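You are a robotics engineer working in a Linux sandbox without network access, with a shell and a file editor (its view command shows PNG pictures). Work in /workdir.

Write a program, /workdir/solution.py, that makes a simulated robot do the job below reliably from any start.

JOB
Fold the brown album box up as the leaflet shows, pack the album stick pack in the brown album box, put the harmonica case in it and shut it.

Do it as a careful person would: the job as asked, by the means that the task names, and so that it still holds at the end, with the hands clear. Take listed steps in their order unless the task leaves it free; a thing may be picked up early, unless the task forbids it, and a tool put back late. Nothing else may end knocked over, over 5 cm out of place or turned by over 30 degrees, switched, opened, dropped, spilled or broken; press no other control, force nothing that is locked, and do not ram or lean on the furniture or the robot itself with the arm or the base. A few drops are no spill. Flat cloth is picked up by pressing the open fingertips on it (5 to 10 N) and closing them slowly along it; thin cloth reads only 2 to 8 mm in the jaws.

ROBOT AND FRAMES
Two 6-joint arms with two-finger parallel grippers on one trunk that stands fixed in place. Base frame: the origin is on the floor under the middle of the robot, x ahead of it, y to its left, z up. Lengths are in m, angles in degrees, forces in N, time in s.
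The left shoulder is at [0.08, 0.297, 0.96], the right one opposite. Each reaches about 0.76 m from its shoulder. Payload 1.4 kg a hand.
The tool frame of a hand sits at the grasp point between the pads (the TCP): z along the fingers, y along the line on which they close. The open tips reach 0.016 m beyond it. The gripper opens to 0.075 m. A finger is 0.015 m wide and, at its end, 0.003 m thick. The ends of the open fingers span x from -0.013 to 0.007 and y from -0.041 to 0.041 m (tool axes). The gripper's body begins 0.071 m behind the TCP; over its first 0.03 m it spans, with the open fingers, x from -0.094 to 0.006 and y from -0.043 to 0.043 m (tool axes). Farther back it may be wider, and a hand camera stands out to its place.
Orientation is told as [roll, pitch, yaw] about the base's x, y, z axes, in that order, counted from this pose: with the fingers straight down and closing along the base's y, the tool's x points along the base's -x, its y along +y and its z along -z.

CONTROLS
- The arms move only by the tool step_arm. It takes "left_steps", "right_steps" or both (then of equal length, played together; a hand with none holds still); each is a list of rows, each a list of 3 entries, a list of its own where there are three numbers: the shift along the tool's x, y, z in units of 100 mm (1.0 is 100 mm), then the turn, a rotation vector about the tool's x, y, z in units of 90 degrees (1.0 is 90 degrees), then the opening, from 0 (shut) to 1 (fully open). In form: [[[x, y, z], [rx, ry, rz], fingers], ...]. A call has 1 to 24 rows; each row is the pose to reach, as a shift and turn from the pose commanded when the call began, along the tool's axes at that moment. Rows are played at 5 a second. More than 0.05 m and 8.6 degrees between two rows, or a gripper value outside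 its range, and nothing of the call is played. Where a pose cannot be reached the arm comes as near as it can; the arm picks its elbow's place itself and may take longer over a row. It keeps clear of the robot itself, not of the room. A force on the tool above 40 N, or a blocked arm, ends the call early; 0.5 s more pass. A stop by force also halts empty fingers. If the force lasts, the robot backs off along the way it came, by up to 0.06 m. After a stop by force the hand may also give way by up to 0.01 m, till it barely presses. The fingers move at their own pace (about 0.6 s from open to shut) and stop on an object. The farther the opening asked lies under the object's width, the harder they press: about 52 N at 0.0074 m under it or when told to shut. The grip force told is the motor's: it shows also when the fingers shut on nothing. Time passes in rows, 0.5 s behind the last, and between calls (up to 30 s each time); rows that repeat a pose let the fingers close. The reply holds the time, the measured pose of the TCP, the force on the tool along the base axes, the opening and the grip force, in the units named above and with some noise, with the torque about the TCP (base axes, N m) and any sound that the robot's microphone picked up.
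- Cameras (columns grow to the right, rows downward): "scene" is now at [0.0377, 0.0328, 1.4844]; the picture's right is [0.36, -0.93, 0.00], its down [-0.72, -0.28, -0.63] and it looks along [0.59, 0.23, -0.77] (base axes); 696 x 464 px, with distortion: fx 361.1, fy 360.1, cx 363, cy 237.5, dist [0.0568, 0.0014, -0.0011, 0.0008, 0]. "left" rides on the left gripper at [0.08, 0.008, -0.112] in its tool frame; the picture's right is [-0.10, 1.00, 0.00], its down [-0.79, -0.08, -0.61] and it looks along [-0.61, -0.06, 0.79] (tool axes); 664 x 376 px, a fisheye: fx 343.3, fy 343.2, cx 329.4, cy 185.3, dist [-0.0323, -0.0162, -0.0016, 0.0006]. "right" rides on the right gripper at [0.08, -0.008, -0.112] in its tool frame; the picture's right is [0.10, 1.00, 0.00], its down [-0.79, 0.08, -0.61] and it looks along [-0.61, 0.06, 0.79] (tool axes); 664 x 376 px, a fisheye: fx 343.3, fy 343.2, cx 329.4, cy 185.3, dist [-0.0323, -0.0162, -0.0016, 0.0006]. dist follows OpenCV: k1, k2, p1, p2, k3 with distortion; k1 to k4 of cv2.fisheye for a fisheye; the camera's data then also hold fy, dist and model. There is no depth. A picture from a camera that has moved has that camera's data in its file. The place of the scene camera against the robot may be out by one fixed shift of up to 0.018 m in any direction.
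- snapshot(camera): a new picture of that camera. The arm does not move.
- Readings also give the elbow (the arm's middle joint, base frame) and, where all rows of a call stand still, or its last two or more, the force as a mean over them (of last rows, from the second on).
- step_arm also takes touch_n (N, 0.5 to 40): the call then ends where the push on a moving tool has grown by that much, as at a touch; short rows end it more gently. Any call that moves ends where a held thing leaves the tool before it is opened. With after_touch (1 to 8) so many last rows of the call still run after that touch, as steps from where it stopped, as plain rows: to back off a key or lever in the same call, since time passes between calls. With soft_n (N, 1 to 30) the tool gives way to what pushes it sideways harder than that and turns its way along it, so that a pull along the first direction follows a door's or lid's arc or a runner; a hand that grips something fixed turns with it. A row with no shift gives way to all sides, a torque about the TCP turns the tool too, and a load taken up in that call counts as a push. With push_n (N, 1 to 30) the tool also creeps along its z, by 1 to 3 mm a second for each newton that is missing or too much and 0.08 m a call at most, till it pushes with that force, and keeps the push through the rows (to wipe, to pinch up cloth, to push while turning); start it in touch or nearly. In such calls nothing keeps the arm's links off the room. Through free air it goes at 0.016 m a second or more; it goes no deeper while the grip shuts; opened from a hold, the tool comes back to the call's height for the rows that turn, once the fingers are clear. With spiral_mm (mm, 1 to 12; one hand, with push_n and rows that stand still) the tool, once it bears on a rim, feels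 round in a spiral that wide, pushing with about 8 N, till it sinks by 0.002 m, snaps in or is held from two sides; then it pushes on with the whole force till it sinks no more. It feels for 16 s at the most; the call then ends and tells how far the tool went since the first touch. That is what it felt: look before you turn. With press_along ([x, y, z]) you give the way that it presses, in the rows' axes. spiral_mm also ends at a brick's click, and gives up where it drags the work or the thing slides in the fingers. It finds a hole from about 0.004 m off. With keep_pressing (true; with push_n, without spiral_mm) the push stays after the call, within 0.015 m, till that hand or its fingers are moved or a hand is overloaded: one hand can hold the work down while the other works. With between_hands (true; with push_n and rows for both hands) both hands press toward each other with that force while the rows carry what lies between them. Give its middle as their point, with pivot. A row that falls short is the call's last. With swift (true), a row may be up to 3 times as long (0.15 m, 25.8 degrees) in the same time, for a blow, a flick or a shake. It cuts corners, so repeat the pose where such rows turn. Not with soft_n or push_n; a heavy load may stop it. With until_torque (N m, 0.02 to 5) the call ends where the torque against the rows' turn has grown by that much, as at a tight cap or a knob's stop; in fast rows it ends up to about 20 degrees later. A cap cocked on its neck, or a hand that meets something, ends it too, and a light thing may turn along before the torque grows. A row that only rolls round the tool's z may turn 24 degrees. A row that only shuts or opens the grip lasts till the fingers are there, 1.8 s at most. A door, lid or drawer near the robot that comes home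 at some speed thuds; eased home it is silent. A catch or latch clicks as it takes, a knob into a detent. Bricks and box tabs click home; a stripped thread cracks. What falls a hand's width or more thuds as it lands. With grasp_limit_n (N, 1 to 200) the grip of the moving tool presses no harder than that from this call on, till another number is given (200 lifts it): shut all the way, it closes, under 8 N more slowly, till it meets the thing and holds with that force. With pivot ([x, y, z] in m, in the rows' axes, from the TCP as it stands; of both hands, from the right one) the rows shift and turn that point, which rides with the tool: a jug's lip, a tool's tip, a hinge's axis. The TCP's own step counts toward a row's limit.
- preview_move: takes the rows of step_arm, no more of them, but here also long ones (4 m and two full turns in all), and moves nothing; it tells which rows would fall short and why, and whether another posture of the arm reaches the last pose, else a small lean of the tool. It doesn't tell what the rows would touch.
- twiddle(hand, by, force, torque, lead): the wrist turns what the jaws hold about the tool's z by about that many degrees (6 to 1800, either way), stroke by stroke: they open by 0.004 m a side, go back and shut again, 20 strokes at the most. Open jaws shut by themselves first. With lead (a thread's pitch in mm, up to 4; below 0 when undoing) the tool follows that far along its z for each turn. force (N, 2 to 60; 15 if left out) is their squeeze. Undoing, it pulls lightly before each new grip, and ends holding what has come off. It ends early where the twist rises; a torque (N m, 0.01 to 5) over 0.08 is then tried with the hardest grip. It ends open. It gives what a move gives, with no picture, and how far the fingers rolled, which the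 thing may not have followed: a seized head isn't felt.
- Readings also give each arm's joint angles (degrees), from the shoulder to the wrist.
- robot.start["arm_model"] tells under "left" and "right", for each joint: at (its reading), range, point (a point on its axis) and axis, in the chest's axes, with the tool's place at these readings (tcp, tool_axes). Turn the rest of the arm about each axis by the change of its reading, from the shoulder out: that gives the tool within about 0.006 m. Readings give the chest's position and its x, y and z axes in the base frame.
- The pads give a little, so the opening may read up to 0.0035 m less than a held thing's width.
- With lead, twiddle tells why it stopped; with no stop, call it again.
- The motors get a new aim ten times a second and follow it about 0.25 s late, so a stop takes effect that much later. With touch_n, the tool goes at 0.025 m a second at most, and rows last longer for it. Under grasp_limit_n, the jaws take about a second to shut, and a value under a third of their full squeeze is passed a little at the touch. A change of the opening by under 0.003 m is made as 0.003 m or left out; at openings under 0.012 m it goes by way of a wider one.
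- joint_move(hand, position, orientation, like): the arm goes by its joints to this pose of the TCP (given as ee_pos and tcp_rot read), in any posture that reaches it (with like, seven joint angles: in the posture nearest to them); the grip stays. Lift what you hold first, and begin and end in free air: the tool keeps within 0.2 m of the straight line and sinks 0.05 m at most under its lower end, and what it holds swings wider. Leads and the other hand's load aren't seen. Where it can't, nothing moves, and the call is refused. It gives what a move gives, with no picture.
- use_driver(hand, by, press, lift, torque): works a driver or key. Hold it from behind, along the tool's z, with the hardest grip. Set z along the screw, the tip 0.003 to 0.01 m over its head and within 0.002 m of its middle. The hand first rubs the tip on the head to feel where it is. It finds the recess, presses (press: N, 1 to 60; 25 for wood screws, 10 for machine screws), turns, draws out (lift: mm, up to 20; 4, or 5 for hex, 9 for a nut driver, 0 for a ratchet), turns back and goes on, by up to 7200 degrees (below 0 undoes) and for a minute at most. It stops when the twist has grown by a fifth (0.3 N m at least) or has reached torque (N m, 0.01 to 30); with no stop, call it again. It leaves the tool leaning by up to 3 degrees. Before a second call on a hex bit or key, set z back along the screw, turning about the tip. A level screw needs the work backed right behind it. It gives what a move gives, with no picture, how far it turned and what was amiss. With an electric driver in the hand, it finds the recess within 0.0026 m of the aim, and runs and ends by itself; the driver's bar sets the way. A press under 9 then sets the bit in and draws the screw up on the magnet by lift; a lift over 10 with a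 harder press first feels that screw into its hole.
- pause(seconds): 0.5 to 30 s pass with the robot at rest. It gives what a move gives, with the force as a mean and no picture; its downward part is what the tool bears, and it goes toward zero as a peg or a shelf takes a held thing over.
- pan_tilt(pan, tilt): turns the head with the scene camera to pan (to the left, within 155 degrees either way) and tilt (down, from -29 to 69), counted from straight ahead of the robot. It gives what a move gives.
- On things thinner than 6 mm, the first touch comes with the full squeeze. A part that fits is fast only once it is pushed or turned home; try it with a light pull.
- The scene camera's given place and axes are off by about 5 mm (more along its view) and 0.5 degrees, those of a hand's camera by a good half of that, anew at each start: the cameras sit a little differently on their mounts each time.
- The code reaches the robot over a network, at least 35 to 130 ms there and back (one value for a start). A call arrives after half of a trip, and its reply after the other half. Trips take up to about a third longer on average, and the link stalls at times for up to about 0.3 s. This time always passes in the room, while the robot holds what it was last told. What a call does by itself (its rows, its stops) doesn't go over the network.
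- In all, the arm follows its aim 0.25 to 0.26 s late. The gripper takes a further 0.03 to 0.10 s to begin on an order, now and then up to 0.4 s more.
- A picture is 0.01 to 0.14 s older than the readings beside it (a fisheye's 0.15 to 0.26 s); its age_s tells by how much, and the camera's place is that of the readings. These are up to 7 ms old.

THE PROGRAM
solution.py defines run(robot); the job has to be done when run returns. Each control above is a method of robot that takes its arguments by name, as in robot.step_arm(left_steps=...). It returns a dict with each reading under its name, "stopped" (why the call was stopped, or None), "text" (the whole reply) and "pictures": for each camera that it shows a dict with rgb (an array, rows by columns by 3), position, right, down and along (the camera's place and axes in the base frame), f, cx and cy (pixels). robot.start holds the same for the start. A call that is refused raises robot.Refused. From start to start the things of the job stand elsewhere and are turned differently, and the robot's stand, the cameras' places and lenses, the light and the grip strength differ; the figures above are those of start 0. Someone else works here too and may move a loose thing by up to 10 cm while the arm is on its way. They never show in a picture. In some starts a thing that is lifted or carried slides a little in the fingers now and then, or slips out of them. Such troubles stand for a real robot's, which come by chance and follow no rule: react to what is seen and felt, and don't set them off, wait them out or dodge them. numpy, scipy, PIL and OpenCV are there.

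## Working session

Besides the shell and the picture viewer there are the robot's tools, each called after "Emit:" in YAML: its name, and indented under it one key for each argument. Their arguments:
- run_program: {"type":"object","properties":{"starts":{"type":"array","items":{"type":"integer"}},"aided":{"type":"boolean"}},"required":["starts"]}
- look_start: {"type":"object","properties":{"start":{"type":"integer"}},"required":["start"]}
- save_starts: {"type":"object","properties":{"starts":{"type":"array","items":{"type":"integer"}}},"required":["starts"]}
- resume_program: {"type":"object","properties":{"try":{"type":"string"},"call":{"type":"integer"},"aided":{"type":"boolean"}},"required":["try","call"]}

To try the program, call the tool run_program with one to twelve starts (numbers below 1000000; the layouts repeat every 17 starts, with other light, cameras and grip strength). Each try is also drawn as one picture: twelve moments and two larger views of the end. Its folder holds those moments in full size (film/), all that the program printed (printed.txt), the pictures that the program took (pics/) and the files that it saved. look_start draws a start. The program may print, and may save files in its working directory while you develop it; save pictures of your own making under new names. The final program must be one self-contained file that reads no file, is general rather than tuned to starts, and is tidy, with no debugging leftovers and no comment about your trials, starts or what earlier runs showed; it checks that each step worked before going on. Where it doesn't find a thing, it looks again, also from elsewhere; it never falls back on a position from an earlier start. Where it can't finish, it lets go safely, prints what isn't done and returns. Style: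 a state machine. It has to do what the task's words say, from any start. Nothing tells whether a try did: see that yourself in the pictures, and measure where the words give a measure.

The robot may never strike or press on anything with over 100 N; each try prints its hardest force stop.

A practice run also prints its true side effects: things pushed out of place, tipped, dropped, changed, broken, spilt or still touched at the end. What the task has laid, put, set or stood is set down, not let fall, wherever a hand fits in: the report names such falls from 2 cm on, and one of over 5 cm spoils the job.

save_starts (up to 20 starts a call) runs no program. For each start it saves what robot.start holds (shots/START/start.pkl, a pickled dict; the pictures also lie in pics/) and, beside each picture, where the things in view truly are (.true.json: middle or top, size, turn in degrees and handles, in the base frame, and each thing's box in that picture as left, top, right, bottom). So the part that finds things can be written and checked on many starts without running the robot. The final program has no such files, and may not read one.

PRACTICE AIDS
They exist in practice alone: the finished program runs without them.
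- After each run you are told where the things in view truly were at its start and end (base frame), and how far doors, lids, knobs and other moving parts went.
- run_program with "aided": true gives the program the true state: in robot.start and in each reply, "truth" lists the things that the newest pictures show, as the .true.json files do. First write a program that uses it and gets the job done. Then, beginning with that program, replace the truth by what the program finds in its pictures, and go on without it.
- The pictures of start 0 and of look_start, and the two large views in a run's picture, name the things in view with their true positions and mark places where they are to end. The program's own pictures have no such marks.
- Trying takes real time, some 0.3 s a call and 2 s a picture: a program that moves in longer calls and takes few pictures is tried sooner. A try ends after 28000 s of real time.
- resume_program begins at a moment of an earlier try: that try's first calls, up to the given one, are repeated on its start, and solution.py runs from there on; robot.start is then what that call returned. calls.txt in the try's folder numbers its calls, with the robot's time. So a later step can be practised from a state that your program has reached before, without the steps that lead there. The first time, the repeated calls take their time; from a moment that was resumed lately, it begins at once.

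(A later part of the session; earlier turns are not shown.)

```bash
cd /workdir/dev; cat dbg.py xp.py e3.py mock.py mont.py lay.py tools.py; ls ../start0 ../start0/pics ../shots/0 ../shots/0/pics; cat ../shots/0/pics/000_scene.true.json | head -150
```

```text
# ---- development helpers
import json, pickle, os, time
np.set_printoptions(precision=1, suppress=True, linewidth=220)
LOG = open('log.txt', 'w') if os.path.exists('solution.py') and not os.path.exists('dev') else None
def P(*a): print(*a, file=LOG, flush=True)
TN = {'left side':'side L','right side':'side R','left front ear':'front ear L','right front ear':'front ear R','left back ear':'back ear L','right back ear':'back ear R','front wall':'front','wall top':'top','inner wall':'inner','back wall':'back','lid':'lid','lid flap':'flap','left lid wing':'wing L','right lid wing':'wing R'}
def things(tr):
    if not tr: return {}
    tr = tr['things'] if isinstance(tr, dict) else tr
    return {t['name'].replace('brown album box', '').strip() or 'box': t for t in tr}
def short(n): return ''.join(w[0] for w in n.split()) if ' ' in n else n
def tstate(r):
    T = things(r.get('truth'))
    return ' '.join('%s=%.0f' % (short(TN[k]), t['now']) for k, t in sorted(T.items()) if 'now' in t and abs(t['now']) > 0.7) + (' box(%.0f,%.0f,%.0f,z%.0f,t%s)' % (T['box']['centre'][0]*1e3, T['box']['centre'][1]*1e3, T['box']['yaw'], T['box']['centre'][2]*1e3-741, T['box']['tilt']) if 'box' in T else '')
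def bstate(b): return ' '.join('%s=%.0f' % (short(k), a) for k, a in b.angles().items() if abs(a) > 0.7) + ' box%s' % b.box
def overlay(b, view, sc=1, x=None):
    im = cv2.resize(view.picture['rgb'][:, :, ::-1], None, fx=sc, fy=sc, interpolation=cv2.INTER_CUBIC)
    sel, uv, nr, bg = CARD.contours(b.frames(x), b.camera(view, x)[0])
    m = cv2.resize(view.blind.astype(np.uint8), None, fx=sc, fy=sc); cv2.drawContours(im, cv2.findContours(m, cv2.RETR_LIST, cv2.CHAIN_APPROX_NONE)[0], -1, (255, 0, 0), 1)
    for p, k in zip(uv, bg): cv2.circle(im, tuple(np.round(((p+.5)*sc-.5)*16).astype(int)), 12, (0, 0, 255) if k else (0, 255, 0), -1, cv2.LINE_AA, 4)
    return im if view.name == 'scene' else cv2.rotate(im, cv2.ROTATE_180)
_call = Rig.call
def _counted(self, control, **k):
    self.n = getattr(self, 'n', 0) + 1; r = _call(self, control, **k)
    if r['stopped']: P('  STOP', self.n, control, r['stopped'])
    for l in r['text'].split('\n'):
        if 'out of reach' in l or 'ound' in l or 'hear' in l: P('  TEXT', self.n, l[:200])
    return r
Rig.call = _counted

def ori(az, tilt=0, roll=0, side=0): return rot(EZ*az) @ rot(EX*side) @ rot(-EY*tilt) @ rot(EZ*roll) @ DOWN
def W(b, x, y, z):
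    F = b.frames(); return F[1][0] + F[0][0] @ np.array([x, y, z]) / 1000
def inbox(b, p):
    F = b.frames(); return (p - F[1][0]) @ F[0][0] * 1000
SEEN = {}
def look(rig, name, save=False):
    b = rig.belief; v = rig.view(name); k = SEEN.get(name, 0); SEEN[name] = k + 1
    if name != 'scene' and not SEEN.get(name + 'f') and rig.arms[name].width > 0.074: SEEN[name + 'f'] = b.fit_fingers(v)
    x, cov, share, n = b.fit_card(v, (10, 6, 3, 3) if k == 0 else (8, 4, 3), 44 if k < 3 else 0)
    if share > 0.6: b.x, b.cov = x, cov
    else: P('  look', name, 'share %.2f' % share, n)
    if save: cv2.imwrite('v%03d_%s.png' % (rig.n, name), overlay(b, v))
    return v
def park(rig, h):
    s = np.sign(ROOT[h][1]); rig.arms[h].jump(Pose(ROOT[h] + [0.16, 0.22 * s, 0.03], ori(50 * s), 0.075))
def setup(robot, hands=('left',)):
    rig = Rig(robot); b = rig.belief; T = things(robot.start['truth'])['box']
    b.reset(b.part['box'], [T['centre'][0] * 1e3, T['centre'][1] * 1e3, T['yaw']], [2, 2, 0.7])
    for h in ROOT: rig.arms[h].jump(rig.arms[h].here().but(at=rig.arms[h].here().at + EZ * 0.005))
    for h in hands:
        park(rig, 'left' if h == 'right' else 'right')
        for (x, y, z), tilt, roll, side in (((-10, 30, 150), 10, 0, 0), ((-30, -20, 110), 20, 70, 10), ((-20, 60, 120), 0, -70, -10), ((-10, -40, 90), 30, -20, 0)):
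            t = W(b, x, y, z); t[0] = max(t[0], 0.33); v = t - ROOT[h]; az = np.arctan2(v[1], v[0]) / RAD
            rig.arms[h].jump(Pose(t, ori(az, tilt + (15 if h == 'right' else 0), roll, side), 0.075)); rig.call('pause', seconds=0.5); look(rig, h)
    return rig, b
def mirror(rig):
    """copy the true angles into the belief"""
    b = rig.belief
    for k, t in things(rig.reply.get('truth')).items():
        if 'now' in t: b.reset(b.slot(TN[k]), t['now'], 0.05 if abs(t['now']) < 0.3 else 0.5)
class Pinch:
    def __init__(s, b, crease, along, flip, lean, L, d):
        par, h, out, _ = PANELS[crease]; F = b.frames(); i = NAMES.index(par); R, o = F[0][i], F[1][i]
        s.u = R @ [*out, 0]; s.a = np.cross(s.u, EZ); s.H = o + R @ np.array([*h, 1.5]) / 1000 + s.a * along / 1000
        s.L, s.d, s.sg = L / 1000, d / 1000, -flip
        s.Rv = rot(s.u * lean) @ np.array([-flip * s.a, flip * s.u, -EZ]).T
        s.B = s.H - s.u * (s.d + 0.003) + EZ * 0.0015; s.xt = 0.005 if s.Rv[2, 0] < -0.02 else -0.006 if s.Rv[2, 0] > 0.02 else 0
    def pB(s, w): return (s.xt, s.sg * (w / 2 + 0.003), TIP_Z)
    def pose(s, th, w, up=0, push=0, aim=None, twist=0, inward=0):
        return Pose(s.B + EZ * up, rot(s.a * th) @ s.Rv, w, s.pB(w), -EZ * push - s.u * inward, -s.a * twist, aim)
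    def edge(s, phi):
        e = s.H + rot(s.a * phi) @ (s.u * s.L - EZ * 0.0015) - s.B; return e @ s.u, e[2]
    def follow(s, phi, h0):
        x, z = s.edge(phi); w = np.sqrt(x * x + z * z - h0 * h0); return (np.arctan2(z, x) - np.arctan2(h0, w)) / RAD, w - 0.003
    def face(s, phi, r, w, push=0, aim=None):
        return Pose(s.H + rot(s.a * phi) @ s.u * r, rot(s.a * (phi - 90)) @ s.Rv, w, TIP, -EZ * push, aim=aim)
def run(robot):
    rig, b = setup(robot); arm = rig.arms['left']; yaw = things(robot.start['truth'])['box']['yaw']
    N, Fd, Pin = {2: (22, 28, 5), 19: (18, 25, 7)}.get(yaw, (15, 22, 0))
    for crease, L, d in (('flap', 43.3, 24), ('side R', 49.2, 18)):
        flip = max((min(joint_room('left', q.tcp, q.R) for q in (Pinch(b, crease, 0, f, 0, L, d).pose(t, 0.07) for t in (0, 20, 40))), f) for f in (1, -1))[1]
        p = Pinch(b, crease, 0, flip, 0, L, d)
        def rep(tag):
            pB = p.pB(arm.width); h = arm.here(pB); A = arm.here((p.xt, -p.sg * arm.width / 2, TIP_Z)).at - p.H; Bv = h.at - p.H
            P(rig.n, tag, 'B', np.array([Bv @ p.u, Bv[2] + 0.0015]) * 1e3, 'A', np.array([A @ p.u, A[2] + 0.0015]) * 1e3, 'th %.1f w %.1f g %.0f' % (rotvec(h.R @ p.Rv.T) @ p.a, arm.width * 1e3, rig.reply['left_grip_force']), tstate(rig.reply))
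        arm.jump(p.pose(-2.3, 0.075, 0.09)); rig.call('pause', seconds=0.5); look(rig, 'left')
        p = Pinch(b, crease, 0, flip, 0, L, d); arm.glide(p.pose(-2.3, 0.075, 0.012), dwell=1); look(rig, 'left')
        p = Pinch(b, crease, 0, flip, 0, L, d); arm.glide(p.pose(-2.3, 0.075, 0.005), p.pose(-2.3, 0.075, 0, 4, twist=0.15), speed=0.02); rep('touch')
        p.B[:2] = arm.here(p.pB(arm.width)).at[:2]
        th, w = p.follow(0, 0); g0 = p.pose(-2.3, 0.075, 0, Fd, twist=0.25); last = p.pose(th, w, 0, Fd, 0.035, twist=0.25, inward=Pin)
        arm.glide(g0, g0, last, dwell=2, start=p.pose(-2.3, 0.075, 0, 4, twist=0.15), grasp_limit_n=N); rep('squeeze')
        h0 = 0
        for k, stage in enumerate(((12, 30, 60), (75, 92))):
            for phi in stage:
                th, w = p.follow(phi, h0); g = p.pose(th, w, 0, Fd, w - 0.025, inward=Pin if k == 0 else 3); arm.glide(g, start=last, spin=25); last = g; rep('phi %d th %.0f w %.0f' % (phi, th, w * 1e3))
            g = p.pose(th, 0.075, 0, 10); arm.glide(g, dwell=3, start=last); rep('open'); g2 = p.pose(0, 0.075, 0, 10); arm.glide(g2, start=g); last = g2; rep('back')
            rig.view('left'); mirror(rig); phi = b.angles()[crease]
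            if phi < 8 or k: break
            p.B[:2] = arm.here(p.pB(arm.width)).at[:2]
            h0 = p.edge(phi)[1]; th, w = p.follow(phi, h0); g = p.pose(0, w, 0, Fd, w - 0.025); arm.glide(last.but(push=g.push), g, dwell=2, start=last, grasp_limit_n=12); last = g; rep('again')
        arm.glide(p.pose(0, 0.075, 0, 0), p.pose(0, 0.075, 0.08), start=last); rep('off'); b.loosen(b.part['box'], [2, 2, 1]); look(rig, 'left', True); mirror(rig); phi = b.angles()[crease]
        if crease == 'flap' and phi > 35:
            p = Pinch(b, crease, 0, flip, 0, L, d)
            arm.glide(p.face(phi, 0.07, 0.02), p.face(phi, 0.012, 0.02))
            for top, hold in ((90, 0), (105, 0), (105, 5), (120, 0), (135, 0), (150, 0)):
                arm.glide(p.face(phi, 0.012, 0.003, 0, 0), dwell=3, grasp_limit_n=200); rep('grip')
                arm.glide(*[p.face(a, 0.012, 0.003, 3, 0) for a in np.linspace(phi, top, 6)[1:]]); rep('to %d' % top)
                if hold: rig.call('pause', seconds=hold); rep('held')
                arm.glide(p.face(top - 10, 0.012, 0.003, 1, 0), p.face(top - 20, 0.016, 0.025), p.face(top - 28, 0.018, 0.025), dwell=2); mirror(rig); phi = b.angles()[crease]; rep('   free')
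            rig.call('pause', seconds=10); rep('later'); arm.glide(p.face(phi, 0.08, 0.025)); arm.glide(p.pose(0, 0.075, 0.08)); rep('off'); b.loosen(b.part['box'], [4, 4, 2]); look(rig, 'left', True)
    park(rig, 'left'); rig.view('scene'); P(tstate(rig.reply))
"""Kinematic stand-in for the robot: python3 mock.py START [START...]"""
import sys,os,pickle,runpy,copy,glob,json,numpy as np,cv2
sys.path.insert(0,'/workdir/dev')
from lay import truth,truepose
class Refused(Exception): pass
class Robot:
    Refused=Refused
    def __init__(s,n,G):
        s.G=G; s.n=n; st=pickle.load(open(f'/workdir/shots/{n}/start.pkl','rb')); s.T=truth(n); s.pose=truepose(s.T)*[1000,1000,1]; s.ang={}
        s.cmd={h:(np.array(st[h+'_ee_pos']),G['from_rpy'](st[h+'_tcp_rot'])) for h in('left','right')}; s.w={h:0.075 for h in s.cmd}; s.t=0; s.st=st; s.calls=0
        s.mount={h:((np.array(st['pictures'][h]['position'])-s.cmd[h][0])@s.cmd[h][1],np.array([st['pictures'][h][k] for k in('right','down','along')])@s.cmd[h][1]) for h in s.cmd}
        s.start=dict(st,truth=list(s.T.values())); s.items={k:dict(s.T[k]) for k in('album stick pack','harmonica case') if k in s.T}
    def reply(s):
        s.calls+=1; r=dict(stopped=None,text='',time=s.t,truth=list(s.T.values()),pictures={})
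        for h,(p,R) in s.cmd.items(): r.update({h+'_ee_pos':p.tolist(),h+'_tcp_rot':s.G['to_rpy'](R).tolist(),h+'_gripper_width':s.w[h],h+'_grip_force':0,h+'_contact_force':[0,0,0],h+'_mean force':[0,0,0]})
        return r
    def check(s,h,p,R):
        m=s.G['joint_room'](h,p,R)
        if m<0: print('MOCK: out of reach',s.calls+1,h,round(m,1),s.G['inverse'](h,p,R)[0].round())
    def step_arm(s,left_steps=None,right_steps=None,**k):
        for h,rows in(('left',left_steps),('right',right_steps)):
            if not rows: continue
            json.dumps(rows); assert 1<=len(rows)<=24; p0,R0=s.cmd[h]; a,A=p0,R0
            for d,v,g in rows:
                p,R=p0+R0@np.array(d)/10,R0@s.G['rot'](np.array(v)*90); assert 0<=g<=1 and np.linalg.norm(p-a)<=0.05 and np.linalg.norm(s.G['rotvec'](A.T@R))<=8.6; a,A=p,R
            s.check(h,p,R); s.cmd[h]=(p,R); s.w[h]=g*0.075
        s.t+=0.6+0.2*len(left_steps or right_steps); return s.reply()
    def joint_move(s,hand,position,orientation,like=None):
        s.cmd[hand]=(np.array(position),s.G['from_rpy'](orientation)); s.check(hand,*s.cmd[hand]); s.t+=1.1; return s.reply()
    def pause(s,seconds): s.t+=seconds+.6; return s.reply()
    def pan_tilt(s,pan,tilt): s.t+=1; return s.reply()
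    def snapshot(s,camera):
        G=s.G; pic=dict(s.st['pictures'][camera]); s.calls+=1
        if camera!='scene':
            p,R=s.cmd[camera]; pic['position']=p+R@s.mount[camera][0]; pic['right'],pic['down'],pic['along']=s.mount[camera][1]@R.T
        cam=G['Camera'](pic,np.array(pic['position']),np.array([pic[k] for k in('right','down','along')])); im=np.full(pic['rgb'].shape,(125,130,138),np.uint8); F=G['CARD'].frames(s.pose,s.ang); polys=[]
        for i,k in enumerate(G['NAMES']):
            o=np.array(G['PANELS'][k][3],float); o=np.vstack([a+(b-a)*np.linspace(0,1,20)[:,None] for a,b in zip(o,np.roll(o,-1,0))])
            for z in(0,1,2,3):
                Wp=np.c_[o,0*o[:,0]+z]/1000@F[0][i].T+F[1][i]; polys.append((-np.linalg.norm(Wp.mean(0)-cam.place),Wp,0.8+0.2*abs(F[0][i][2,2])))
        for _,Wp,sh in sorted(polys,key=lambda a:a[0]): cv2.fillPoly(im,[np.round(cam.project(Wp)*16).astype(np.int32)],(200*sh,165*sh,110*sh),cv2.LINE_AA,4)
        pic['rgb']=im; return dict(stopped=None,text='',pictures={camera:pic},truth=list(s.T.values()))
if __name__=='__main__':
    os.makedirs('/tmp/mock',exist_ok=True); os.chdir('/tmp/mock'); os.system('rm -f *; cp /workdir/solution.py .')
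    for n in sys.argv[1:]:
        G=runpy.run_path('solution.py'); G=G['run'].__globals__; r=Robot(int(n),G); G['MOCK']=r; G['run'](r); print('mock',n,'time',round(r.t),'calls',r.calls)
import sys,glob,cv2,numpy as np,os
# usage: mont.py run cols scale name...   (names: 004_left, film/03, or a glob)
if os.path.exists('/tmp/m.png'): os.remove('/tmp/m.png')
run=sorted(glob.glob('/workdir/runs/%s*'%(sys.argv[1] if sys.argv[1]!='-' else '')))[-1]; cols=int(sys.argv[2]); sc=float(sys.argv[3])
ims=[]
for n in sys.argv[4:]:
    crop=None
    if ':' in n: n,c=n.split(':'); crop=list(map(int,c.split(',')))
    fs=sorted(glob.glob(f'{run}/pics/{n}.png')+glob.glob(f'{run}/{n}.png')+glob.glob(f'{run}/{n}.jpg'))
    for f in fs:
        im=cv2.imread(f)
        if '/pics/' in f and 'scene' not in f: im=cv2.rotate(im,cv2.ROTATE_180)
        if crop: im=im[crop[1]:crop[3],crop[0]:crop[2]]
        im=cv2.resize(im,None,fx=sc,fy=sc,interpolation=cv2.INTER_AREA if sc<1 else cv2.INTER_CUBIC)
        cv2.putText(im,os.path.basename(f)[:-4],(3,14),0,0.5,(0,255,255),1); ims.append(im)
W=max(i.shape[1] for i in ims); rows=[]
for k in range(0,len(ims),cols):
    g=ims[k:k+cols]; H=max(i.shape[0] for i in g); r=np.zeros((H,W*cols,3),np.uint8)
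    for j,i in enumerate(g): r[:i.shape[0],j*W:j*W+i.shape[1]]=i
    rows.append(r)
cv2.imwrite('/tmp/m.png',np.vstack(rows))
import json,glob,pickle,numpy as np
def truth(s):
    T={}
    for f in glob.glob(f'/workdir/shots/{s}/pics/*.true.json'):
        t=json.load(open(f)); t=t['things'] if isinstance(t,dict) else t
        for x in t: T[x['name'].replace('brown album box','').strip() or 'box']=x
    return T
PIV={'lid flap':(0,283.5),'wall top':(0,-130.7),'front wall':(0,-81.5),'back wall':(0,81.5),'lid':(0,131),'left side':(-96.5,0),'right side':(96.5,0)}
def truepose(T):
    A=[(0,0)]+[v for k,v in PIV.items() if k in T and abs(T[k]['pivot'][2]-0.741)<0.002]; Bq=[T['box']['centre'][:2]]+[T[k]['pivot'][:2] for k in PIV if k in T and abs(T[k]['pivot'][2]-0.741)<0.002]
    A=np.array(A)@[1e-3,1e-3j]; Bq=np.array(Bq)@[1,1j]
    z=((Bq-Bq.mean())*np.conj(A-A.mean())).sum() if len(A)>2 else np.exp(1j*np.radians(T['box']['yaw'])); z/=abs(z); c=Bq.mean()-z*A.mean()
    return np.array([c.real,c.imag,np.degrees(np.angle(z))])
if __name__=='__main__':
  for s in range(17):
    T=truth(s); b=T['box']; c=np.array(b['centre'][:2]); a=np.radians(b['yaw']); R=np.array([[np.cos(a),-np.sin(a)],[np.sin(a),np.cos(a)]])
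    o='%2d box %s %3.0f |'%(s,c,b['yaw'])
    for k in ('album stick pack','harmonica case'):
        if k in T:
            p=np.array(T[k]['centre'][:2]); v=p-[0.06,-0.3]
            o+=' %s yaw %4.0f box(%4.0f,%4.0f) dR %.3f dL %.3f az %3.0f|'%(p,T[k]['yaw'],*(R.T@(p-c)*1000),np.linalg.norm(v),np.linalg.norm(p-[0.06,0.3]),np.degrees(np.arctan2(v[1],v[0])))
    print(o,[k for k in T if k not in('album stick pack','harmonica case','box','inside') and 'now' not in T[k]])
import sys,json,glob,pickle
sys.path.insert(0,'/workdir/dev')
from base0 import *
np.set_printoptions(precision=3,suppress=True,linewidth=160)
def loadpic(f):
    c=json.load(open(f.replace('.png','.json'))); c['rgb']=cv2.imread(f)[:,:,::-1].copy(); return c
def Rz(a): return Rot.from_euler('z',a,degrees=True).as_matrix()
def ortho(c,ctr,yaw,xr,yr,res,z=0.743):
    xs=np.arange(xr[0],xr[1],res); ys=np.arange(yr[0],yr[1],res)
    Y,X=np.meshgrid(ys,xs[::-1])
    P=np.stack([X,-Y,0*X],-1)@Rz(yaw).T+np.array([ctr[0],ctr[1],z])
    uv=project(c,P).astype(np.float32)
    return cv2.remap(c['rgb'][:,:,::-1],uv[...,0],uv[...,1],cv2.INTER_CUBIC)
from base0 import *
SG={'left':np.array([-1,1,1,1,-1,-1.]),'right':np.ones(6)}
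def qread(d,h):
    q=np.array(d[h+'_joint angles'])[[0,1,3,4,5,6]]
    if h=='left': q=q*SG[h]+np.array([0,0,0,0,180,0])
    return q
def fk(hand,q):
    Rz_=lambda a:Rot.from_euler('z',a,degrees=True).as_matrix(); Ry_=lambda a:Rot.from_euler('y',a,degrees=True).as_matrix(); Rx_=lambda a:Rot.from_euler('x',a,degrees=True).as_matrix()
    O=[];A=[]
    R=Rz_(q[0]); p=BASE[hand].copy(); O.append(p); A.append(R[:,2])
    p=p+R@[0.02,0,0]; R=R@Ry_(q[1]); O.append(p); A.append(R[:,1])
    p=p+R@[0,0,0.264]; R=R@Ry_(q[2]-90); O.append(p); A.append(R[:,1])
    p=p+R@[0.245,0,0.06]; R=R@Ry_(q[3]); O.append(p); A.append(R[:,1])
    p=p+R@[0.074,0,0]; R=R@Rz_(90-q[4]); O.append(p); A.append(-R[:,2])
    R=R@Rx_(q[5]); O.append(p); A.append(R[:,0])
    p=p+R@[0.1663,0,-0.044]; R=R@np.array([[0,0,1],[0,1,0],[-1,0,0.]])
    return p,R,np.array(O),np.array(A)
def jac(hand,q,pt=None):
    p,R,O,A=fk(hand,q); pt=p if pt is None else pt
    return np.vstack([np.cross(A,pt-O).T,A.T])
def recs(run): return [json.loads(l) for l in open(sorted(glob.glob('/workdir/runs/%s*'%run))[-1]+'/rec.jsonl')]
../shots/0:
pics
start.pkl

../shots/0/pics:
000_left.json
000_left.png
000_left.true.json
000_right.json
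000_right.png
000_right.true.json
000_scene.json
000_scene.png
000_scene.true.json

../start0:
pics

../start0/pics:
000_left.json
000_left.png
000_right.json
000_right.png
000_scene.json
000_scene.png
{"time_s": 0.0, "things": [{"name": "brown album box", "centre": [0.436, 0.229, 0.741], "size": [0.193, 0.163, 0.003], "yaw": 41.0, "tilt": 0, "foot_top_z": [0.74, 0.743], "box": [303, 247, 395, 337]}, {"name": "album stick pack", "centre": [0.543, -0.026, 0.749], "size": [0.085, 0.05, 0.018], "yaw": 178.0, "tilt": 0, "foot_top_z": [0.74, 0.758], "box": [451, 264, 483, 304]}, {"name": "brown album box inside", "top": [0.435, 0.23, 0.743], "size": [0.166, 0.126], "yaw": 41.0}, {"name": "harmonica case", "centre": [0.638, 0.041, 0.751], "size": [0.108, 0.036, 0.023], "yaw": -84.0, "tilt": 0, "foot_top_z": [0.74, 0.763], "box": [424, 233, 471, 256]}, {"name": "brown album box left back ear", "centre": [0.275, 0.23, 0.741], "handles": [[0.269, 0.252, 0.741]], "moves": "turns", "axis": [0.76, 0.65, 0.0], "pivot": [0.293, 0.208, 0.741], "now": 0.0, "shut_open": [90.0, 0.0], "box": [300, 337, 332, 363]}, {"name": "brown album box back wall", "centre": [0.366, 0.309, 0.741], "moves": "turns", "axis": [0.76, 0.65, 0.0], "pivot": [0.382, 0.291, 0.741], "now": -0.0, "shut_open": [90.0, 0.0], "box": [283, 265, 324, 344]}, {"name": "brown album box left lid wing", "centre": [0.214, 0.316, 0.741], "handles": [[0.196, 0.315, 0.741]], "moves": "turns", "axis": [-0.65, 0.76, 0.0], "pivot": [0.231, 0.326, 0.741], "now": 0.0, "shut_open": [90.0, 0.0], "box": [230, 343, 298, 378]}, {"name": "brown album box left side", "centre": [0.344, 0.15, 0.741], "moves": "turns", "axis": [-0.65, 0.76, 0.0], "pivot": [0.363, 0.166, 0.741], "now": 0.0, "shut_open": [90.0, 0.0], "box": [326, 313, 404, 357]},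 {"name": "brown album box lid", "centre": [0.3, 0.386, 0.741], "moves": "turns", "axis": [0.76, 0.65, 0.0], "pivot": [0.35, 0.328, 0.741], "now": 0.0, "shut_open": [90.0, 0.0], "box": [216, 272, 301, 367]}, {"name": "brown album box right back ear", "centre": [0.458, 0.388, 0.741], "handles": [[0.441, 0.401, 0.741]], "moves": "turns", "axis": [0.76, 0.65, 0.0], "pivot": [0.477, 0.368, 0.741], "now": 0.0, "shut_open": [90.0, 0.0], "box": [283, 259, 304, 271]}, {"name": "brown album box lid flap", "centre": [0.237, 0.459, 0.741], "handles": [[0.229, 0.468, 0.741]], "moves": "turns", "axis": [0.76, 0.65, 0.0], "pivot": [0.25, 0.443, 0.741], "now": 0.0, "shut_open": [90.0, 0.0], "box": [198, 293, 225, 364]}, {"name": "brown album box left front ear", "centre": [0.415, 0.069, 0.741], "handles": [[0.437, 0.058, 0.741]], "moves": "turns", "axis": [-0.76, -0.65, 0.0], "pivot": [0.395, 0.09, 0.741], "now": -0.0, "shut_open": [90.0, 0.0], "box": [395, 306, 426, 332]}, {"name": "brown album box right lid wing", "centre": [0.382, 0.461, 0.741], "handles": [[0.385, 0.479, 0.741]], "moves": "turns", "axis": [0.65, -0.76, 0.0], "pivot": [0.37, 0.446, 0.741], "now": 0.0, "shut_open": [90.0, 0.0], "box": [220, 266, 272, 290]}, {"name": "brown album box front wall", "centre": [0.505, 0.149, 0.741], "moves": "turns", "axis": [-0.76, -0.65, 0.0], "pivot": [0.489, 0.167, 0.741], "now": -0.0, "shut_open": [90.0, 0.0], "box": [366, 242, 416, 313]}, {"name": "brown album box right side", "centre": [0.527, 0.308, 0.741], "moves": "turns", "axis": [0.65, -0.76, 0.0], "pivot": [0.509, 0.292, 0.741], "now": 0.0, "shut_open": [90.0, 0.0], "box": [303, 233, 365, 265]}, {"name": "brown album box wall top", "centre": [0.524, 0.128, 0.741], "moves": "turns", "axis": [-0.76, -0.65, 0.0], "pivot": [0.521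, 0.13, 0.741], "now": -0.0, "shut_open": [90.0, 0.0], "box": [385, 242, 418, 305]}]}
```

View /workdir/start0/pics/000_scene.png

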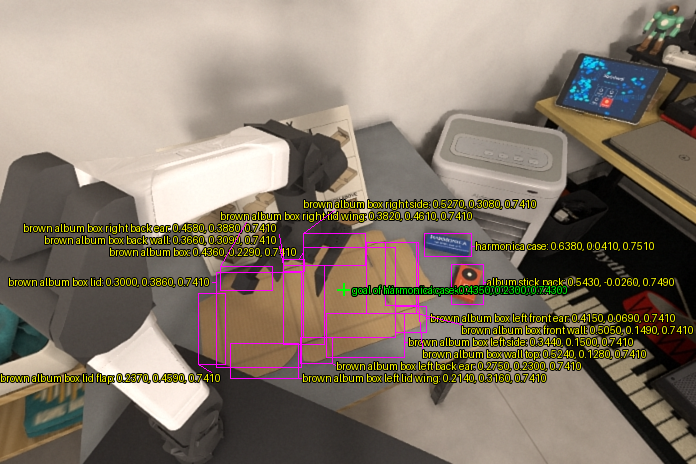

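```bash
cd /workdir; ls pics runs/015_start16 runs/015_start16/pics runs/015_start16/film; cat runs/015_start16/log.txt; tail -30 runs/015_start16/printed.txt
```

```text
pics:

runs/015_start16:
calls.txt
film
film.png
log.txt
pics
printed.txt
solution.py
v036_left.png
v060_left.png
v075_left.png

runs/015_start16/film:
00_0s.png
01_12s.png
02_24s.png
03_29s.png
04_41s.png
05_53s.png
06_69s.png
07_84s.png
08_106s.png
09_112s.png
10_129s.png
11_136s.png

runs/015_start16/pics:
000_left.json
000_left.png
000_right.json
000_right.png
000_scene.json
000_scene.png
007_left.json
007_left.png
010_left.json
010_left.png
014_left.json
014_left.png
017_left.json
017_left.png
021_left.json
021_left.png
023_left.json
023_left.png
033_left.json
033_left.png
041_left.json
041_left.png
043_left.json
043_left.png
075_left.json
075_left.png
079_left.json
079_left.png
081_left.json
081_left.png
091_left.json
091_left.png
093_left.json
093_left.png
095_scene.json
095_scene.png
21 touch B [-26.2   3.4] A [51.5  0.3] th -2.2 w 74.8 g 0  box(441,158,19,z0,t0)
22 squeeze B [-24.4   2.9] A [44.4  0.9] th -1.7 w 65.8 g 15  box(440,160,19,z1,t0)
23 phi 12 th 5 w 66 B [-23.4   2.3] A [44.4  8.5] th 5.3 w 65.1 g 16 flap=11 box(440,160,19,z1,t0)
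24 phi 30 th 16 w 64 B [-22.1   3.3] A [40.8 22.8] th 17.2 w 62.9 g 15 flap=31 box(440,160,19,z1,t0)
25 phi 60 th 36 w 57 B [-20.8   4.8] A [25.4 40.4] th 37.6 w 55.4 g 8 flap=63 box(440,160,19,z1,t0)
26 open B [-21.    2.3] A [40.  49.4] th 37.6 w 74.1 g 0 flap=28 box(441,159,19,z1,t0)
27 back B [-21.6   2.7] A [55.9  4.7] th 1.5 w 74.6 g 0 flap=28 box(441,159,19,z1,t0)
29 again B [-20.8   2.8] A [38.5  2.2] th -0.6 w 56.3 g 0 flap=28 box(441,159,19,z1,t0)
30 phi 75 th 30 w 47 B [-17.7   4.1] A [21.2 26.7] th 30.2 w 42.0 g 1 flap=81 box(441,159,19,z1,t0)
31 phi 92 th 41 w 41 B [-16.7   4.7] A [ 0.6 19.2] th 40.0 w 19.6 g 0 flap=121 box(441,159,19,z1,t0)
32 open B [-19.8   2.1] A [37.8 54.1] th 42.1 w 74.6 g 0 flap=62 box(441,159,19,z1,t0)
33 back B [-19.7   2.7] A [58.3  3.8] th 0.8 w 75.0 g 0 flap=62 box(441,159,19,z1,t0)
35 off B [-21.7  81.6] A [56.3 81.8] th 0.1 w 75.0 g 0 flap=62 box(441,159,19,z1,t0)
38 grip B [ 1.9 12.4] A [ 6.5 10. ] th -28.4 w 2.2 g 53 flap=61 box(442,158,19,z1,t0)
39 to 90 B [-2.4 11.5] A [ 2.8 11.5] th -0.2 w 2.2 g 53 flap=89 box(442,159,19,z1,t0)
40    free B [-5.7 24.3] A [19.  11.3] th -27.9 w 24.9 g 0 flap=62 box(442,157,19,z1,t0)
41 grip B [ 2.6 17.5] A [ 7.2 15. ] th -28.5 w 2.2 g 53 flap=61 box(444,156,19,z1,t0)
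42 to 105 B [-10.   16.7] A [-5. 18.] th 13.9 w 2.2 g 53 flap=103 box(444,156,19,z1,t0)
43    free B [-11.5  21.6] A [15.9 15.4] th -12.8 w 25.1 g 0 flap=62 box(445,153,19,z0,t0)
44 grip B [ 0.7 18. ] A [ 5.3 15.5] th -28.5 w 2.2 g 54 flap=61 box(446,155,19,z1,t0)
45 to 105 B [-11.5  17. ] A [-6.5 18.2] th 13.4 w 2.2 g 53 flap=103 box(445,155,19,z1,t0)
46 held B [-11.4  17. ] A [-6.4 18.2] th 13.5 w 2.2 g 53 flap=103 box(445,155,19,z1,t0)
47    free B [-11.3  22. ] A [15.9 15.8] th -13.0 w 24.9 g 0 flap=62 box(446,152,19,z1,t0)
48 grip B [ 0.1 18.4] A [ 4.6 15.9] th -28.5 w 2.2 g 53 flap=61 box(445,154,19,z0,t0)
49 to 120 B [-17.2  14.8] A [-12.6  17.3] th 28.8 w 2.2 g 53 flap=118 box(441,153,19,z1,t0)
50    free B [-16.1  18.6] A [12.  19.6] th 2.2 w 25.1 g 0 flap=63 box(442,147,19,z0,t0)
51 grip B [ 0.6 19.6] A [ 5.1 17.1] th -28.2 w 2.2 g 53 flap=61 box(442,151,19,z0,t0)
52 to 135 B [-16.2  12. ] A [-12.5  15.7] th 44.7 w 2.2 g 53 flap=134 box(435,157,18,z0,t0)
53    free B [-19.6  12.7] A [ 7.2 21.2] th 17.4 w 25.1 g 0 flap=71 box(439,144,19,z1,t0)
54 grip B [-0.8 15.6] A [ 4.1 13.9] th -19.1 w 2.2 g 46 flap=71 box(440,155,19,z1,t0)
55 to 150 B [-14.5   5.3] A [-11.9   9.8] th 59.5 w 2.2 g 46 flap=149 box(439,157,19,z1,t0)
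56    free B [-21.8   8.1] A [ 1.5 22.9] th 32.4 w 24.6 g 0 flap=85 box(440,143,18,z1,t0)
57 later B [-21.4   8.3] A [ 1.9 23.1] th 32.4 w 24.6 g 0 flap=84 box(440,143,18,z1,t0)
59 off B [-25.4  82.5] A [52.4 82.4] th -0.1 w 74.8 g 0 flap=77 box(440,143,18,z1,t0)
  look left share 0.41 93
66 touch B [-28.4   5.2] A [49.3  2.9] th -1.7 w 74.8 g 0  box(442,143,18,z1,t0)
67 squeeze B [-13.3   1.9] A [37.   1.4] th -0.6 w 47.3 g 7  box(441,142,18,z0,t0)
  STOP 68 step_arm stopped in row 2 (left hand): the arm was blocked (hand on something outside); the commanded pose is now the measured one
68 phi 12 th 5 w 74 B [ 9.  16.9] A [59.5 28.4] th 12.8 w 48.8 g 0  box(441,143,18,z1,t0)
69 phi 30 th 17 w 72 B [-18.2   2.8] A [30.4 16.9] th 16.2 w 47.7 g 0  box(440,143,18,z0,t0)
  STOP 70 step_arm stopped in row 4 (left hand): the arm was blocked (hand on something outside); the commanded pose is now the measured one
70 phi 60 th 37 w 65 B [-11.7  12.1] A [22.  38.9] th 38.5 w 40.0 g 0  box(437,142,18,z0,t0)
71 open B [-25.1   2.3] A [36.8 48.8] th 36.9 w 74.4 g 0  box(433,140,18,z0,t0)
72 back B [-38.2  -6.8] A [ 39.5 -10.1] th -2.4 w 74.8 g 0  box(432,139,18,z0,t0)
  TEXT 74 left hand out of reach, approached as far as the arm can: row 7 (row 7: joint 4 at its end (1 is at the shoulder); short by 0.023 m and 1.0 degrees)
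74 off B [-37.7  59.8] A [40.2 56. ] th -2.8 w 75.0 g 0  box(432,140,18,z0,t0)
flap=77 box(432,140,18,z0,t0)
```

```bash
cd /workdir/dev; ls /tmp/*.png; python3 - <<'E'
import json
for s in (6,7,10,16):
    import glob
    for f in glob.glob(f'/workdir/shots/{s}/pics/*.true.json'):
        t=json.load(open(f))['things']
        for x in t:
            if 'leaf' in x['name']: print(s,f,x)
E
python3 mont.py 015_start16 2 1 095_scene 007_left 010_left 043_left
```

```text
/tmp/m.png
/tmp/m0.png
/tmp/m1.png
/tmp/m2.png
```

View /tmp/m.png

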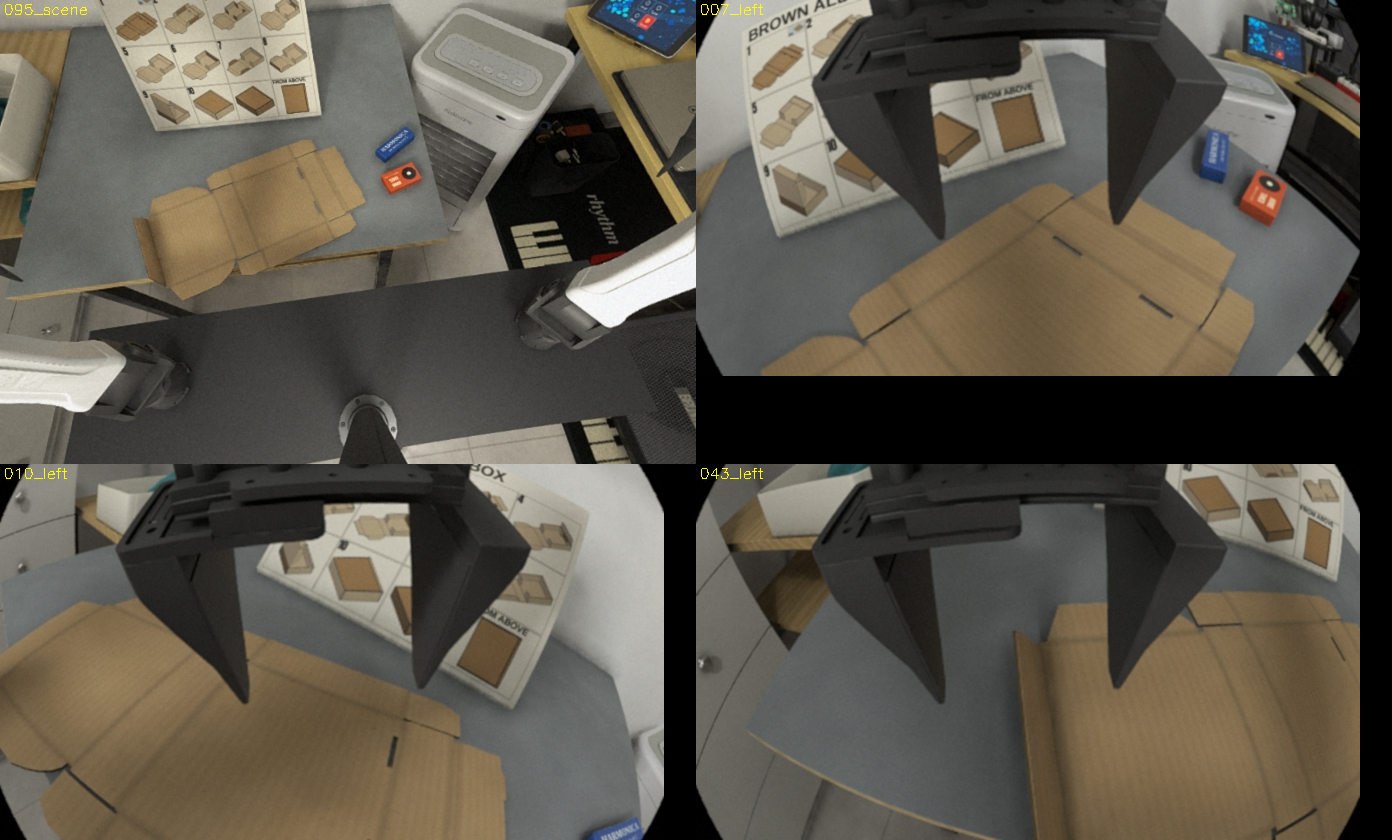

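```bash
cd /workdir/runs; for d in 015_start10 014_start10 014_start8; do echo == $d; cat $d/log.txt | cut -c1-170 | head -42; done
```

```text
== 015_start10
21 touch B [-26.4   3.2] A [51.5  0.1] th -2.3 w 75.0 g 0  box(396,147,2,z0,t0)
22 squeeze B [-25.9   0.3] A [42.8 -2. ] th -1.9 w 65.7 g 18  box(396,149,2,z1,t0)
23 phi 12 th 5 w 66 B [-24.8   0.2] A [43.   6.3] th 5.1 w 65.1 g 20 flap=12 box(396,149,2,z1,t0)
24 phi 30 th 16 w 64 B [-15.7   1.6] A [39.2 19. ] th 17.5 w 54.6 g 11 flap=26 box(396,147,2,z1,t0)
25 phi 60 th 36 w 58 B [-12.6   3.2] A [16.9 24.8] th 36.2 w 33.5 g 0 flap=9 box(397,147,2,z1,t0)
26 open B [-15.7   2.3] A [45.3 49.9] th 38.0 w 74.4 g 0 flap=9 box(397,146,2,z1,t0)
27 back B [-17.3   2.4] A [60.6  5.4] th 2.2 w 75.0 g 0 flap=9 box(397,146,2,z1,t0)
29 again B [-14.2   1.5] A [48.3  1.5] th 0.1 w 59.5 g 0 flap=9 box(397,146,2,z1,t0)
30 phi 75 th 49 w 47 B [-5.4  5.2] A [21.7 38.1] th 50.5 w 39.7 g 5 flap=65 box(397,144,2,z1,t0)
31 phi 92 th 63 w 42 B [-4.9  6.8] A [12.  42.6] th 64.6 w 36.6 g 10 flap=73 box(397,140,2,z1,t0)
32 open B [-8.6  2.8] A [24.5 72.7] th 64.6 w 74.4 g 0 flap=34 box(397,139,2,z1,t0)
33 back B [-10.1   2.6] A [67.9  4.7] th 1.5 w 75.0 g 0 flap=32 box(397,139,2,z1,t0)
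35 off B [-16.7  83. ] A [61.3 83.3] th 0.2 w 75.0 g 0 flap=32 box(397,138,2,z1,t0)
42 touch B [-23.1   2.1] A [54.8 -1.7] th -2.8 w 75.0 g 0  box(397,138,2,z1,t0)
43 squeeze B [-22.9  -1.6] A [48. -4.] th -2.0 w 67.9 g 21  box(398,138,2,z0,t0)
44 phi 12 th 6 w 69 B [-21.4  -1.3] A [48.6  5.7] th 5.7 w 67.3 g 18 sR=12 box(398,138,2,z0,t0)
45 phi 30 th 18 w 67 B [-17.2  -1.3] A [31.1 14. ] th 17.6 w 47.7 g 0 sR=8 box(396,138,2,z0,t0)
  STOP 46 step_arm stopped in row 5 (left hand): the arm was blocked (hand on something outside); the commanded pose is now the measured one
46 phi 60 th 39 w 60 B [-7.6 10.5] A [21.2 35.8] th 41.3 w 35.3 g 0 sR=8 box(397,139,2,z0,t0)
47 open B [-26.3   0.5] A [34.7 47.7] th 37.7 w 74.1 g 0 sR=8 box(389,139,1,z0,t0)
48 back B [-26.5   0.1] A [50.9 -1.7] th -1.3 w 74.4 g 0 sR=8 box(388,139,1,z0,t0)
50 off B [-28.2  71.8] A [49.1 67.9] th -2.9 w 74.4 g 0 sR=8 box(388,139,1,z0,t0)
flap=32 box(388,139,1,z0,t0)
== 014_start10
side R [(np.float64(32.17378145044876), 1), (np.float64(11.431591318931112), -1)]
20 hover B [-2.  -1.  18.7] A [51.9 18.1] th -2.6 w 75.0 g 0 F [0.2 0.1 1. ]  box(396,147,2,z0,t0)
21 touch B [-5.4 -3.2  3.5] A [48.2  1.9] th -3.5 w 74.7 g 0 F [ 0.3  0.3 -3.8]  box(396,147,2,z1,t0)
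22 press B [-5.1 -3.6  1.6] A [48.2  0.2] th -3.3 w 74.4 g 0 F [  0.4   0.4 -20.6]  box(396,147,2,z1,t0)
23 squeeze B [10.5 -3.2 -1.6] A [46.8  0.3] th -1.1 w 57.3 g 0 F [  0.5   0.6 -19.6]  box(396,147,2,z1,t0)
25 phi 20 th 11 w 69.1 B [11.7 -2.6 -2.1] A [46.6 13.8] th 12.4 w 57.3 g 0 F [ -0.    1.  -17.8]  box(396,147,2,z0,t0)
26 phi 45 th 28 w 65.0 B [10.9 -2.6 -1.7] A [36.2 29.1] th 29.4 w 53.6 g 0 F [ -2.5   1.1 -15.2]  box(396,147,2,z0,t0)
28 open B [10.  -2.8 -2. ] A [63.3  3.8] th 2.0 w 74.4 g 0 F [  0.1   0.7 -19.3]  box(396,147,2,z0,t0)
29 off B [ 3.4 -5.  89.3] A [56.8 93. ] th 0.5 w 74.4 g 0 F [-0.5  0.5 -0.8]  box(396,147,2,z0,t0)
wing R [(np.float64(28.0644311851878), 1), (np.float64(39.19784855722389), -1)]
35 hover B [-1.8 -0.3 19.8] A [45.5 18.9] th -2.9 w 74.4 g 0 F [ 0.3 -0.   0.2]  box(396,147,2,z0,t0)
36 touch B [-4.1 -0.   0.8] A [43.2 -0.3] th -3.0 w 74.4 g 0 F [ 0.   0.1 -3.4]  box(396,147,2,z0,t0)
37 press B [-4.  -1.6 -0.5] A [42.7 -1.3] th -2.8 w 73.8 g 0 F [  0.7   0.4 -20.3]  box(396,147,2,z0,t0)
38 squeeze B [ 2.7  0.2 -1.1] A [42.  -0.5] th -2.0 w 66.3 g 10 F [  0.5   0.  -19.9]  box(396,147,1,z1,t0)
40 phi 20 th 9 w 68.1 B [ 3.6 -0.5 -1.8] A [34.  11.5] th 9.7 w 58.3 g 0 F [  0.8   0.  -18.5]  box(397,147,1,z1,t0)
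41 phi 45 th 24 w 63.7 B [ 3.5 -0.5 -1.4] A [23.1 23.4] th 23.7 w 51.2 g 0 F [ -0.1  -0.4 -17.5]  box(397,147,1,z1,t0)
43 open B [ 3.1 -0.8 -1.3] A [51.1  3. ] th 1.0 w 75.0 g 0 F [  0.7   0.2 -19.7]  box(397,147,1,z1,t0)
44 off B [ 0.   0.9 88.1] A [48.  91.1] th -0.0 w 75.0 g 0 F [-0.2 -0.1 -0. ]  box(397,147,1,z1,t0)
 box(397,147,1,z1,t0)
== 014_start8
side R [(np.float64(46.14601989489671), 1), (np.float64(-9.485609074369535), -1)]
20 hover B [-2.6 -1.1 16.8] A [51.3 16.1] th -2.7 w 75.0 g 0 F [0.3 0.1 1.3]  box(330,163,22,z0,t0)
21 touch B [-1.3 -0.3 -0.9] A [52.6 -1.4] th -2.6 w 75.0 g 0 F [-0.1 -0.  -3.3]  box(330,163,22,z0,t0)
22 press B [-1.7 -1.3 -2.9] A [51.9 -3.2] th -2.4 w 74.6 g 0 F [  0.5   0.4 -24. ]  box(330,163,22,z0,t0)
23 squeeze B [ 0.  -1.5 -2.9] A [49.  -2.8] th -2.3 w 70.0 g 17 F [  0.2   0.6 -23.8]  box(331,163,22,z0,t0)
25 phi 20 th 11 w 69.1 B [ 5.2 -1.1 -2.9] A [47.1 14. ] th 11.9 w 64.3 g 10 F [  0.2   0.9 -22.7] sR=20 box(331,163,22,z0,t0)
26 phi 45 th 28 w 65.0 B [ 8.5 -1.8 -3.1] A [32.5 26.2] th 28.7 w 51.7 g 0 F [ -2.    0.8 -19.4] sR=4 box(331,163,22,z0,t0)
28 open B [ 7.2 -0.7 -3.2] A [60.8  2. ] th 1.6 w 74.6 g 0 F [  0.4   0.7 -23.7] sR=4 box(330,163,22,z0,t0)
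29 off B [ 1.4 -2.6 88.5] A [55.  92.2] th 0.5 w 74.6 g 0 F [-0.3  0.3  0.1] sR=4 box(330,163,22,z0,t0)
wing R [(np.float64(7.964086708357485), 1), (np.float64(5.258620655779623), -1)]
35 hover B [-2.5 -2.3 19.6] A [45.  18.6] th -2.9 w 74.6 g 0 F [0.3 0.8 1.5] sR=4 box(330,163,22,z0,t0)
36 touch B [-3.4 -0.4  1.6] A [44.   0.6] th -3.0 w 74.5 g 0 F [ 0.1 -0.1 -3.9] sR=4 box(330,163,22,z0,t0)
37 press B [-3.5 -1.5  0.1] A [43.4 -0.4] th -2.7 w 74.0 g 0 F [  0.6   0.1 -25. ] sR=4 box(330,163,22,z0,t0)
38 squeeze B [ 0.1 -1.1 -0.5] A [41.1 -0.2] th -2.2 w 68.0 g 16 F [  0.6  -0.  -24.9] sR=4 box(331,163,21,z1,t0)
40 phi 20 th 9 w 68.1 B [ 0.9 -1.4 -0.4] A [39.6 14. ] th 9.4 w 66.6 g 16 F [  0.7   0.6 -24.1] wR=20 sR=4 box(331,163,21,z1,t0)
41 phi 45 th 24 w 63.7 B [ 0.7 -1.6 -0.2] A [25.5 26.8] th 23.6 w 56.8 g 0 F [ -0.6   1.6 -21.4] wR=26 sR=4 box(330,161,22,z1,t0)
43 open B [ 3.7 -0.4 -0.6] A [51.6  3.6] th 0.9 w 75.0 g 0 F [  0.7   0.3 -24.4] wR=17 sR=4 box(330,161,22,z1,t0)
44 again B [ 4.   0.3 -0.6] A [37.4  2.7] th 0.3 w 60.4 g 16 F [  1.1   0.3 -24.5] wR=17 sR=4 box(330,161,22,z1,t0)
45 phi 70 th 30 w 55.6 B [ 5. -0. -0.] A [16.4 26.8] th 30.0 w 44.7 g 4 F [ -5.5   3.2 -12.8] flap=1 wR=54 sR=4 box(326,157,22,z1,t0)
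47 open B [ 6.5  2.  -0.6] A [54.1  4.3] th 1.5 w 74.6 g 0 F [  0.7  -0.1 -24.7] flap=1 wR=27 sR=4 box(326,157,23,z1,t0)
48 again B [ 7.4  2.2 -0.3] A [34.1  3.5] th 0.8 w 53.7 g 1 F [  1.4   0.2 -24.7] flap=1 wR=27 sR=4 box(326,157,23,z1,t0)
49 phi 90 th 34 w 45.9 B [5.8 3.3 1. ] A [ 8.1 25.3] th 33.3 w 35.7 g 13 F [ -2.8   0.6 -18.5] flap=1 wR=53 sR=4 box(319,152,23,z1,t0)
  TEXT 50 left hand out of reach, approached as far as the arm can: row 1 (row 1: the arm would meet the robot's body; short by 0.009 m and 2.0 degrees)
50 phi 105 th 41 w 38.6 B [6.3 3.7 1.3] A [ 8.4 25.5] th 33.5 w 35.5 g 16 F [ 1.  -0.2 -1.2] flap=1 wR=53 sR=4 box(319,152,23,z1,t0)
  STOP 52 step_arm stopped in row 2 (left hand): the arm was blocked (hand on something outside); the commanded pose is now the measured one
  TEXT 52 left hand out of reach, approached as far as the arm can: row 1 (row 1: the arm would meet the robot's body; short by 0.036 m and 6.0 degrees)
52 open B [13.9  1.4  4.7] A [44.4 57. ] th 39.2 w 75.0 g 0 F [-3.1  0.9  5.1] flap=1 wR=23 sR=4 box(319,152,23,z1,t0)
  STOP 53 step_arm stopped in row 7 (left hand): the force on the tool passed its limit at 40 N (the readings are from after the stop); the commanded pose is now the meas
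53 off B [17.   1.4  0.9] A [64.6 11.2] th 5.4 w 75.0 g 0 F [ 0.1  0.3 -2.6] flap=1 wR=7 sR=4 box(319,154,23,z1,t0)
flap=1 wR=14 box(319,154,23,z1,t0)
```

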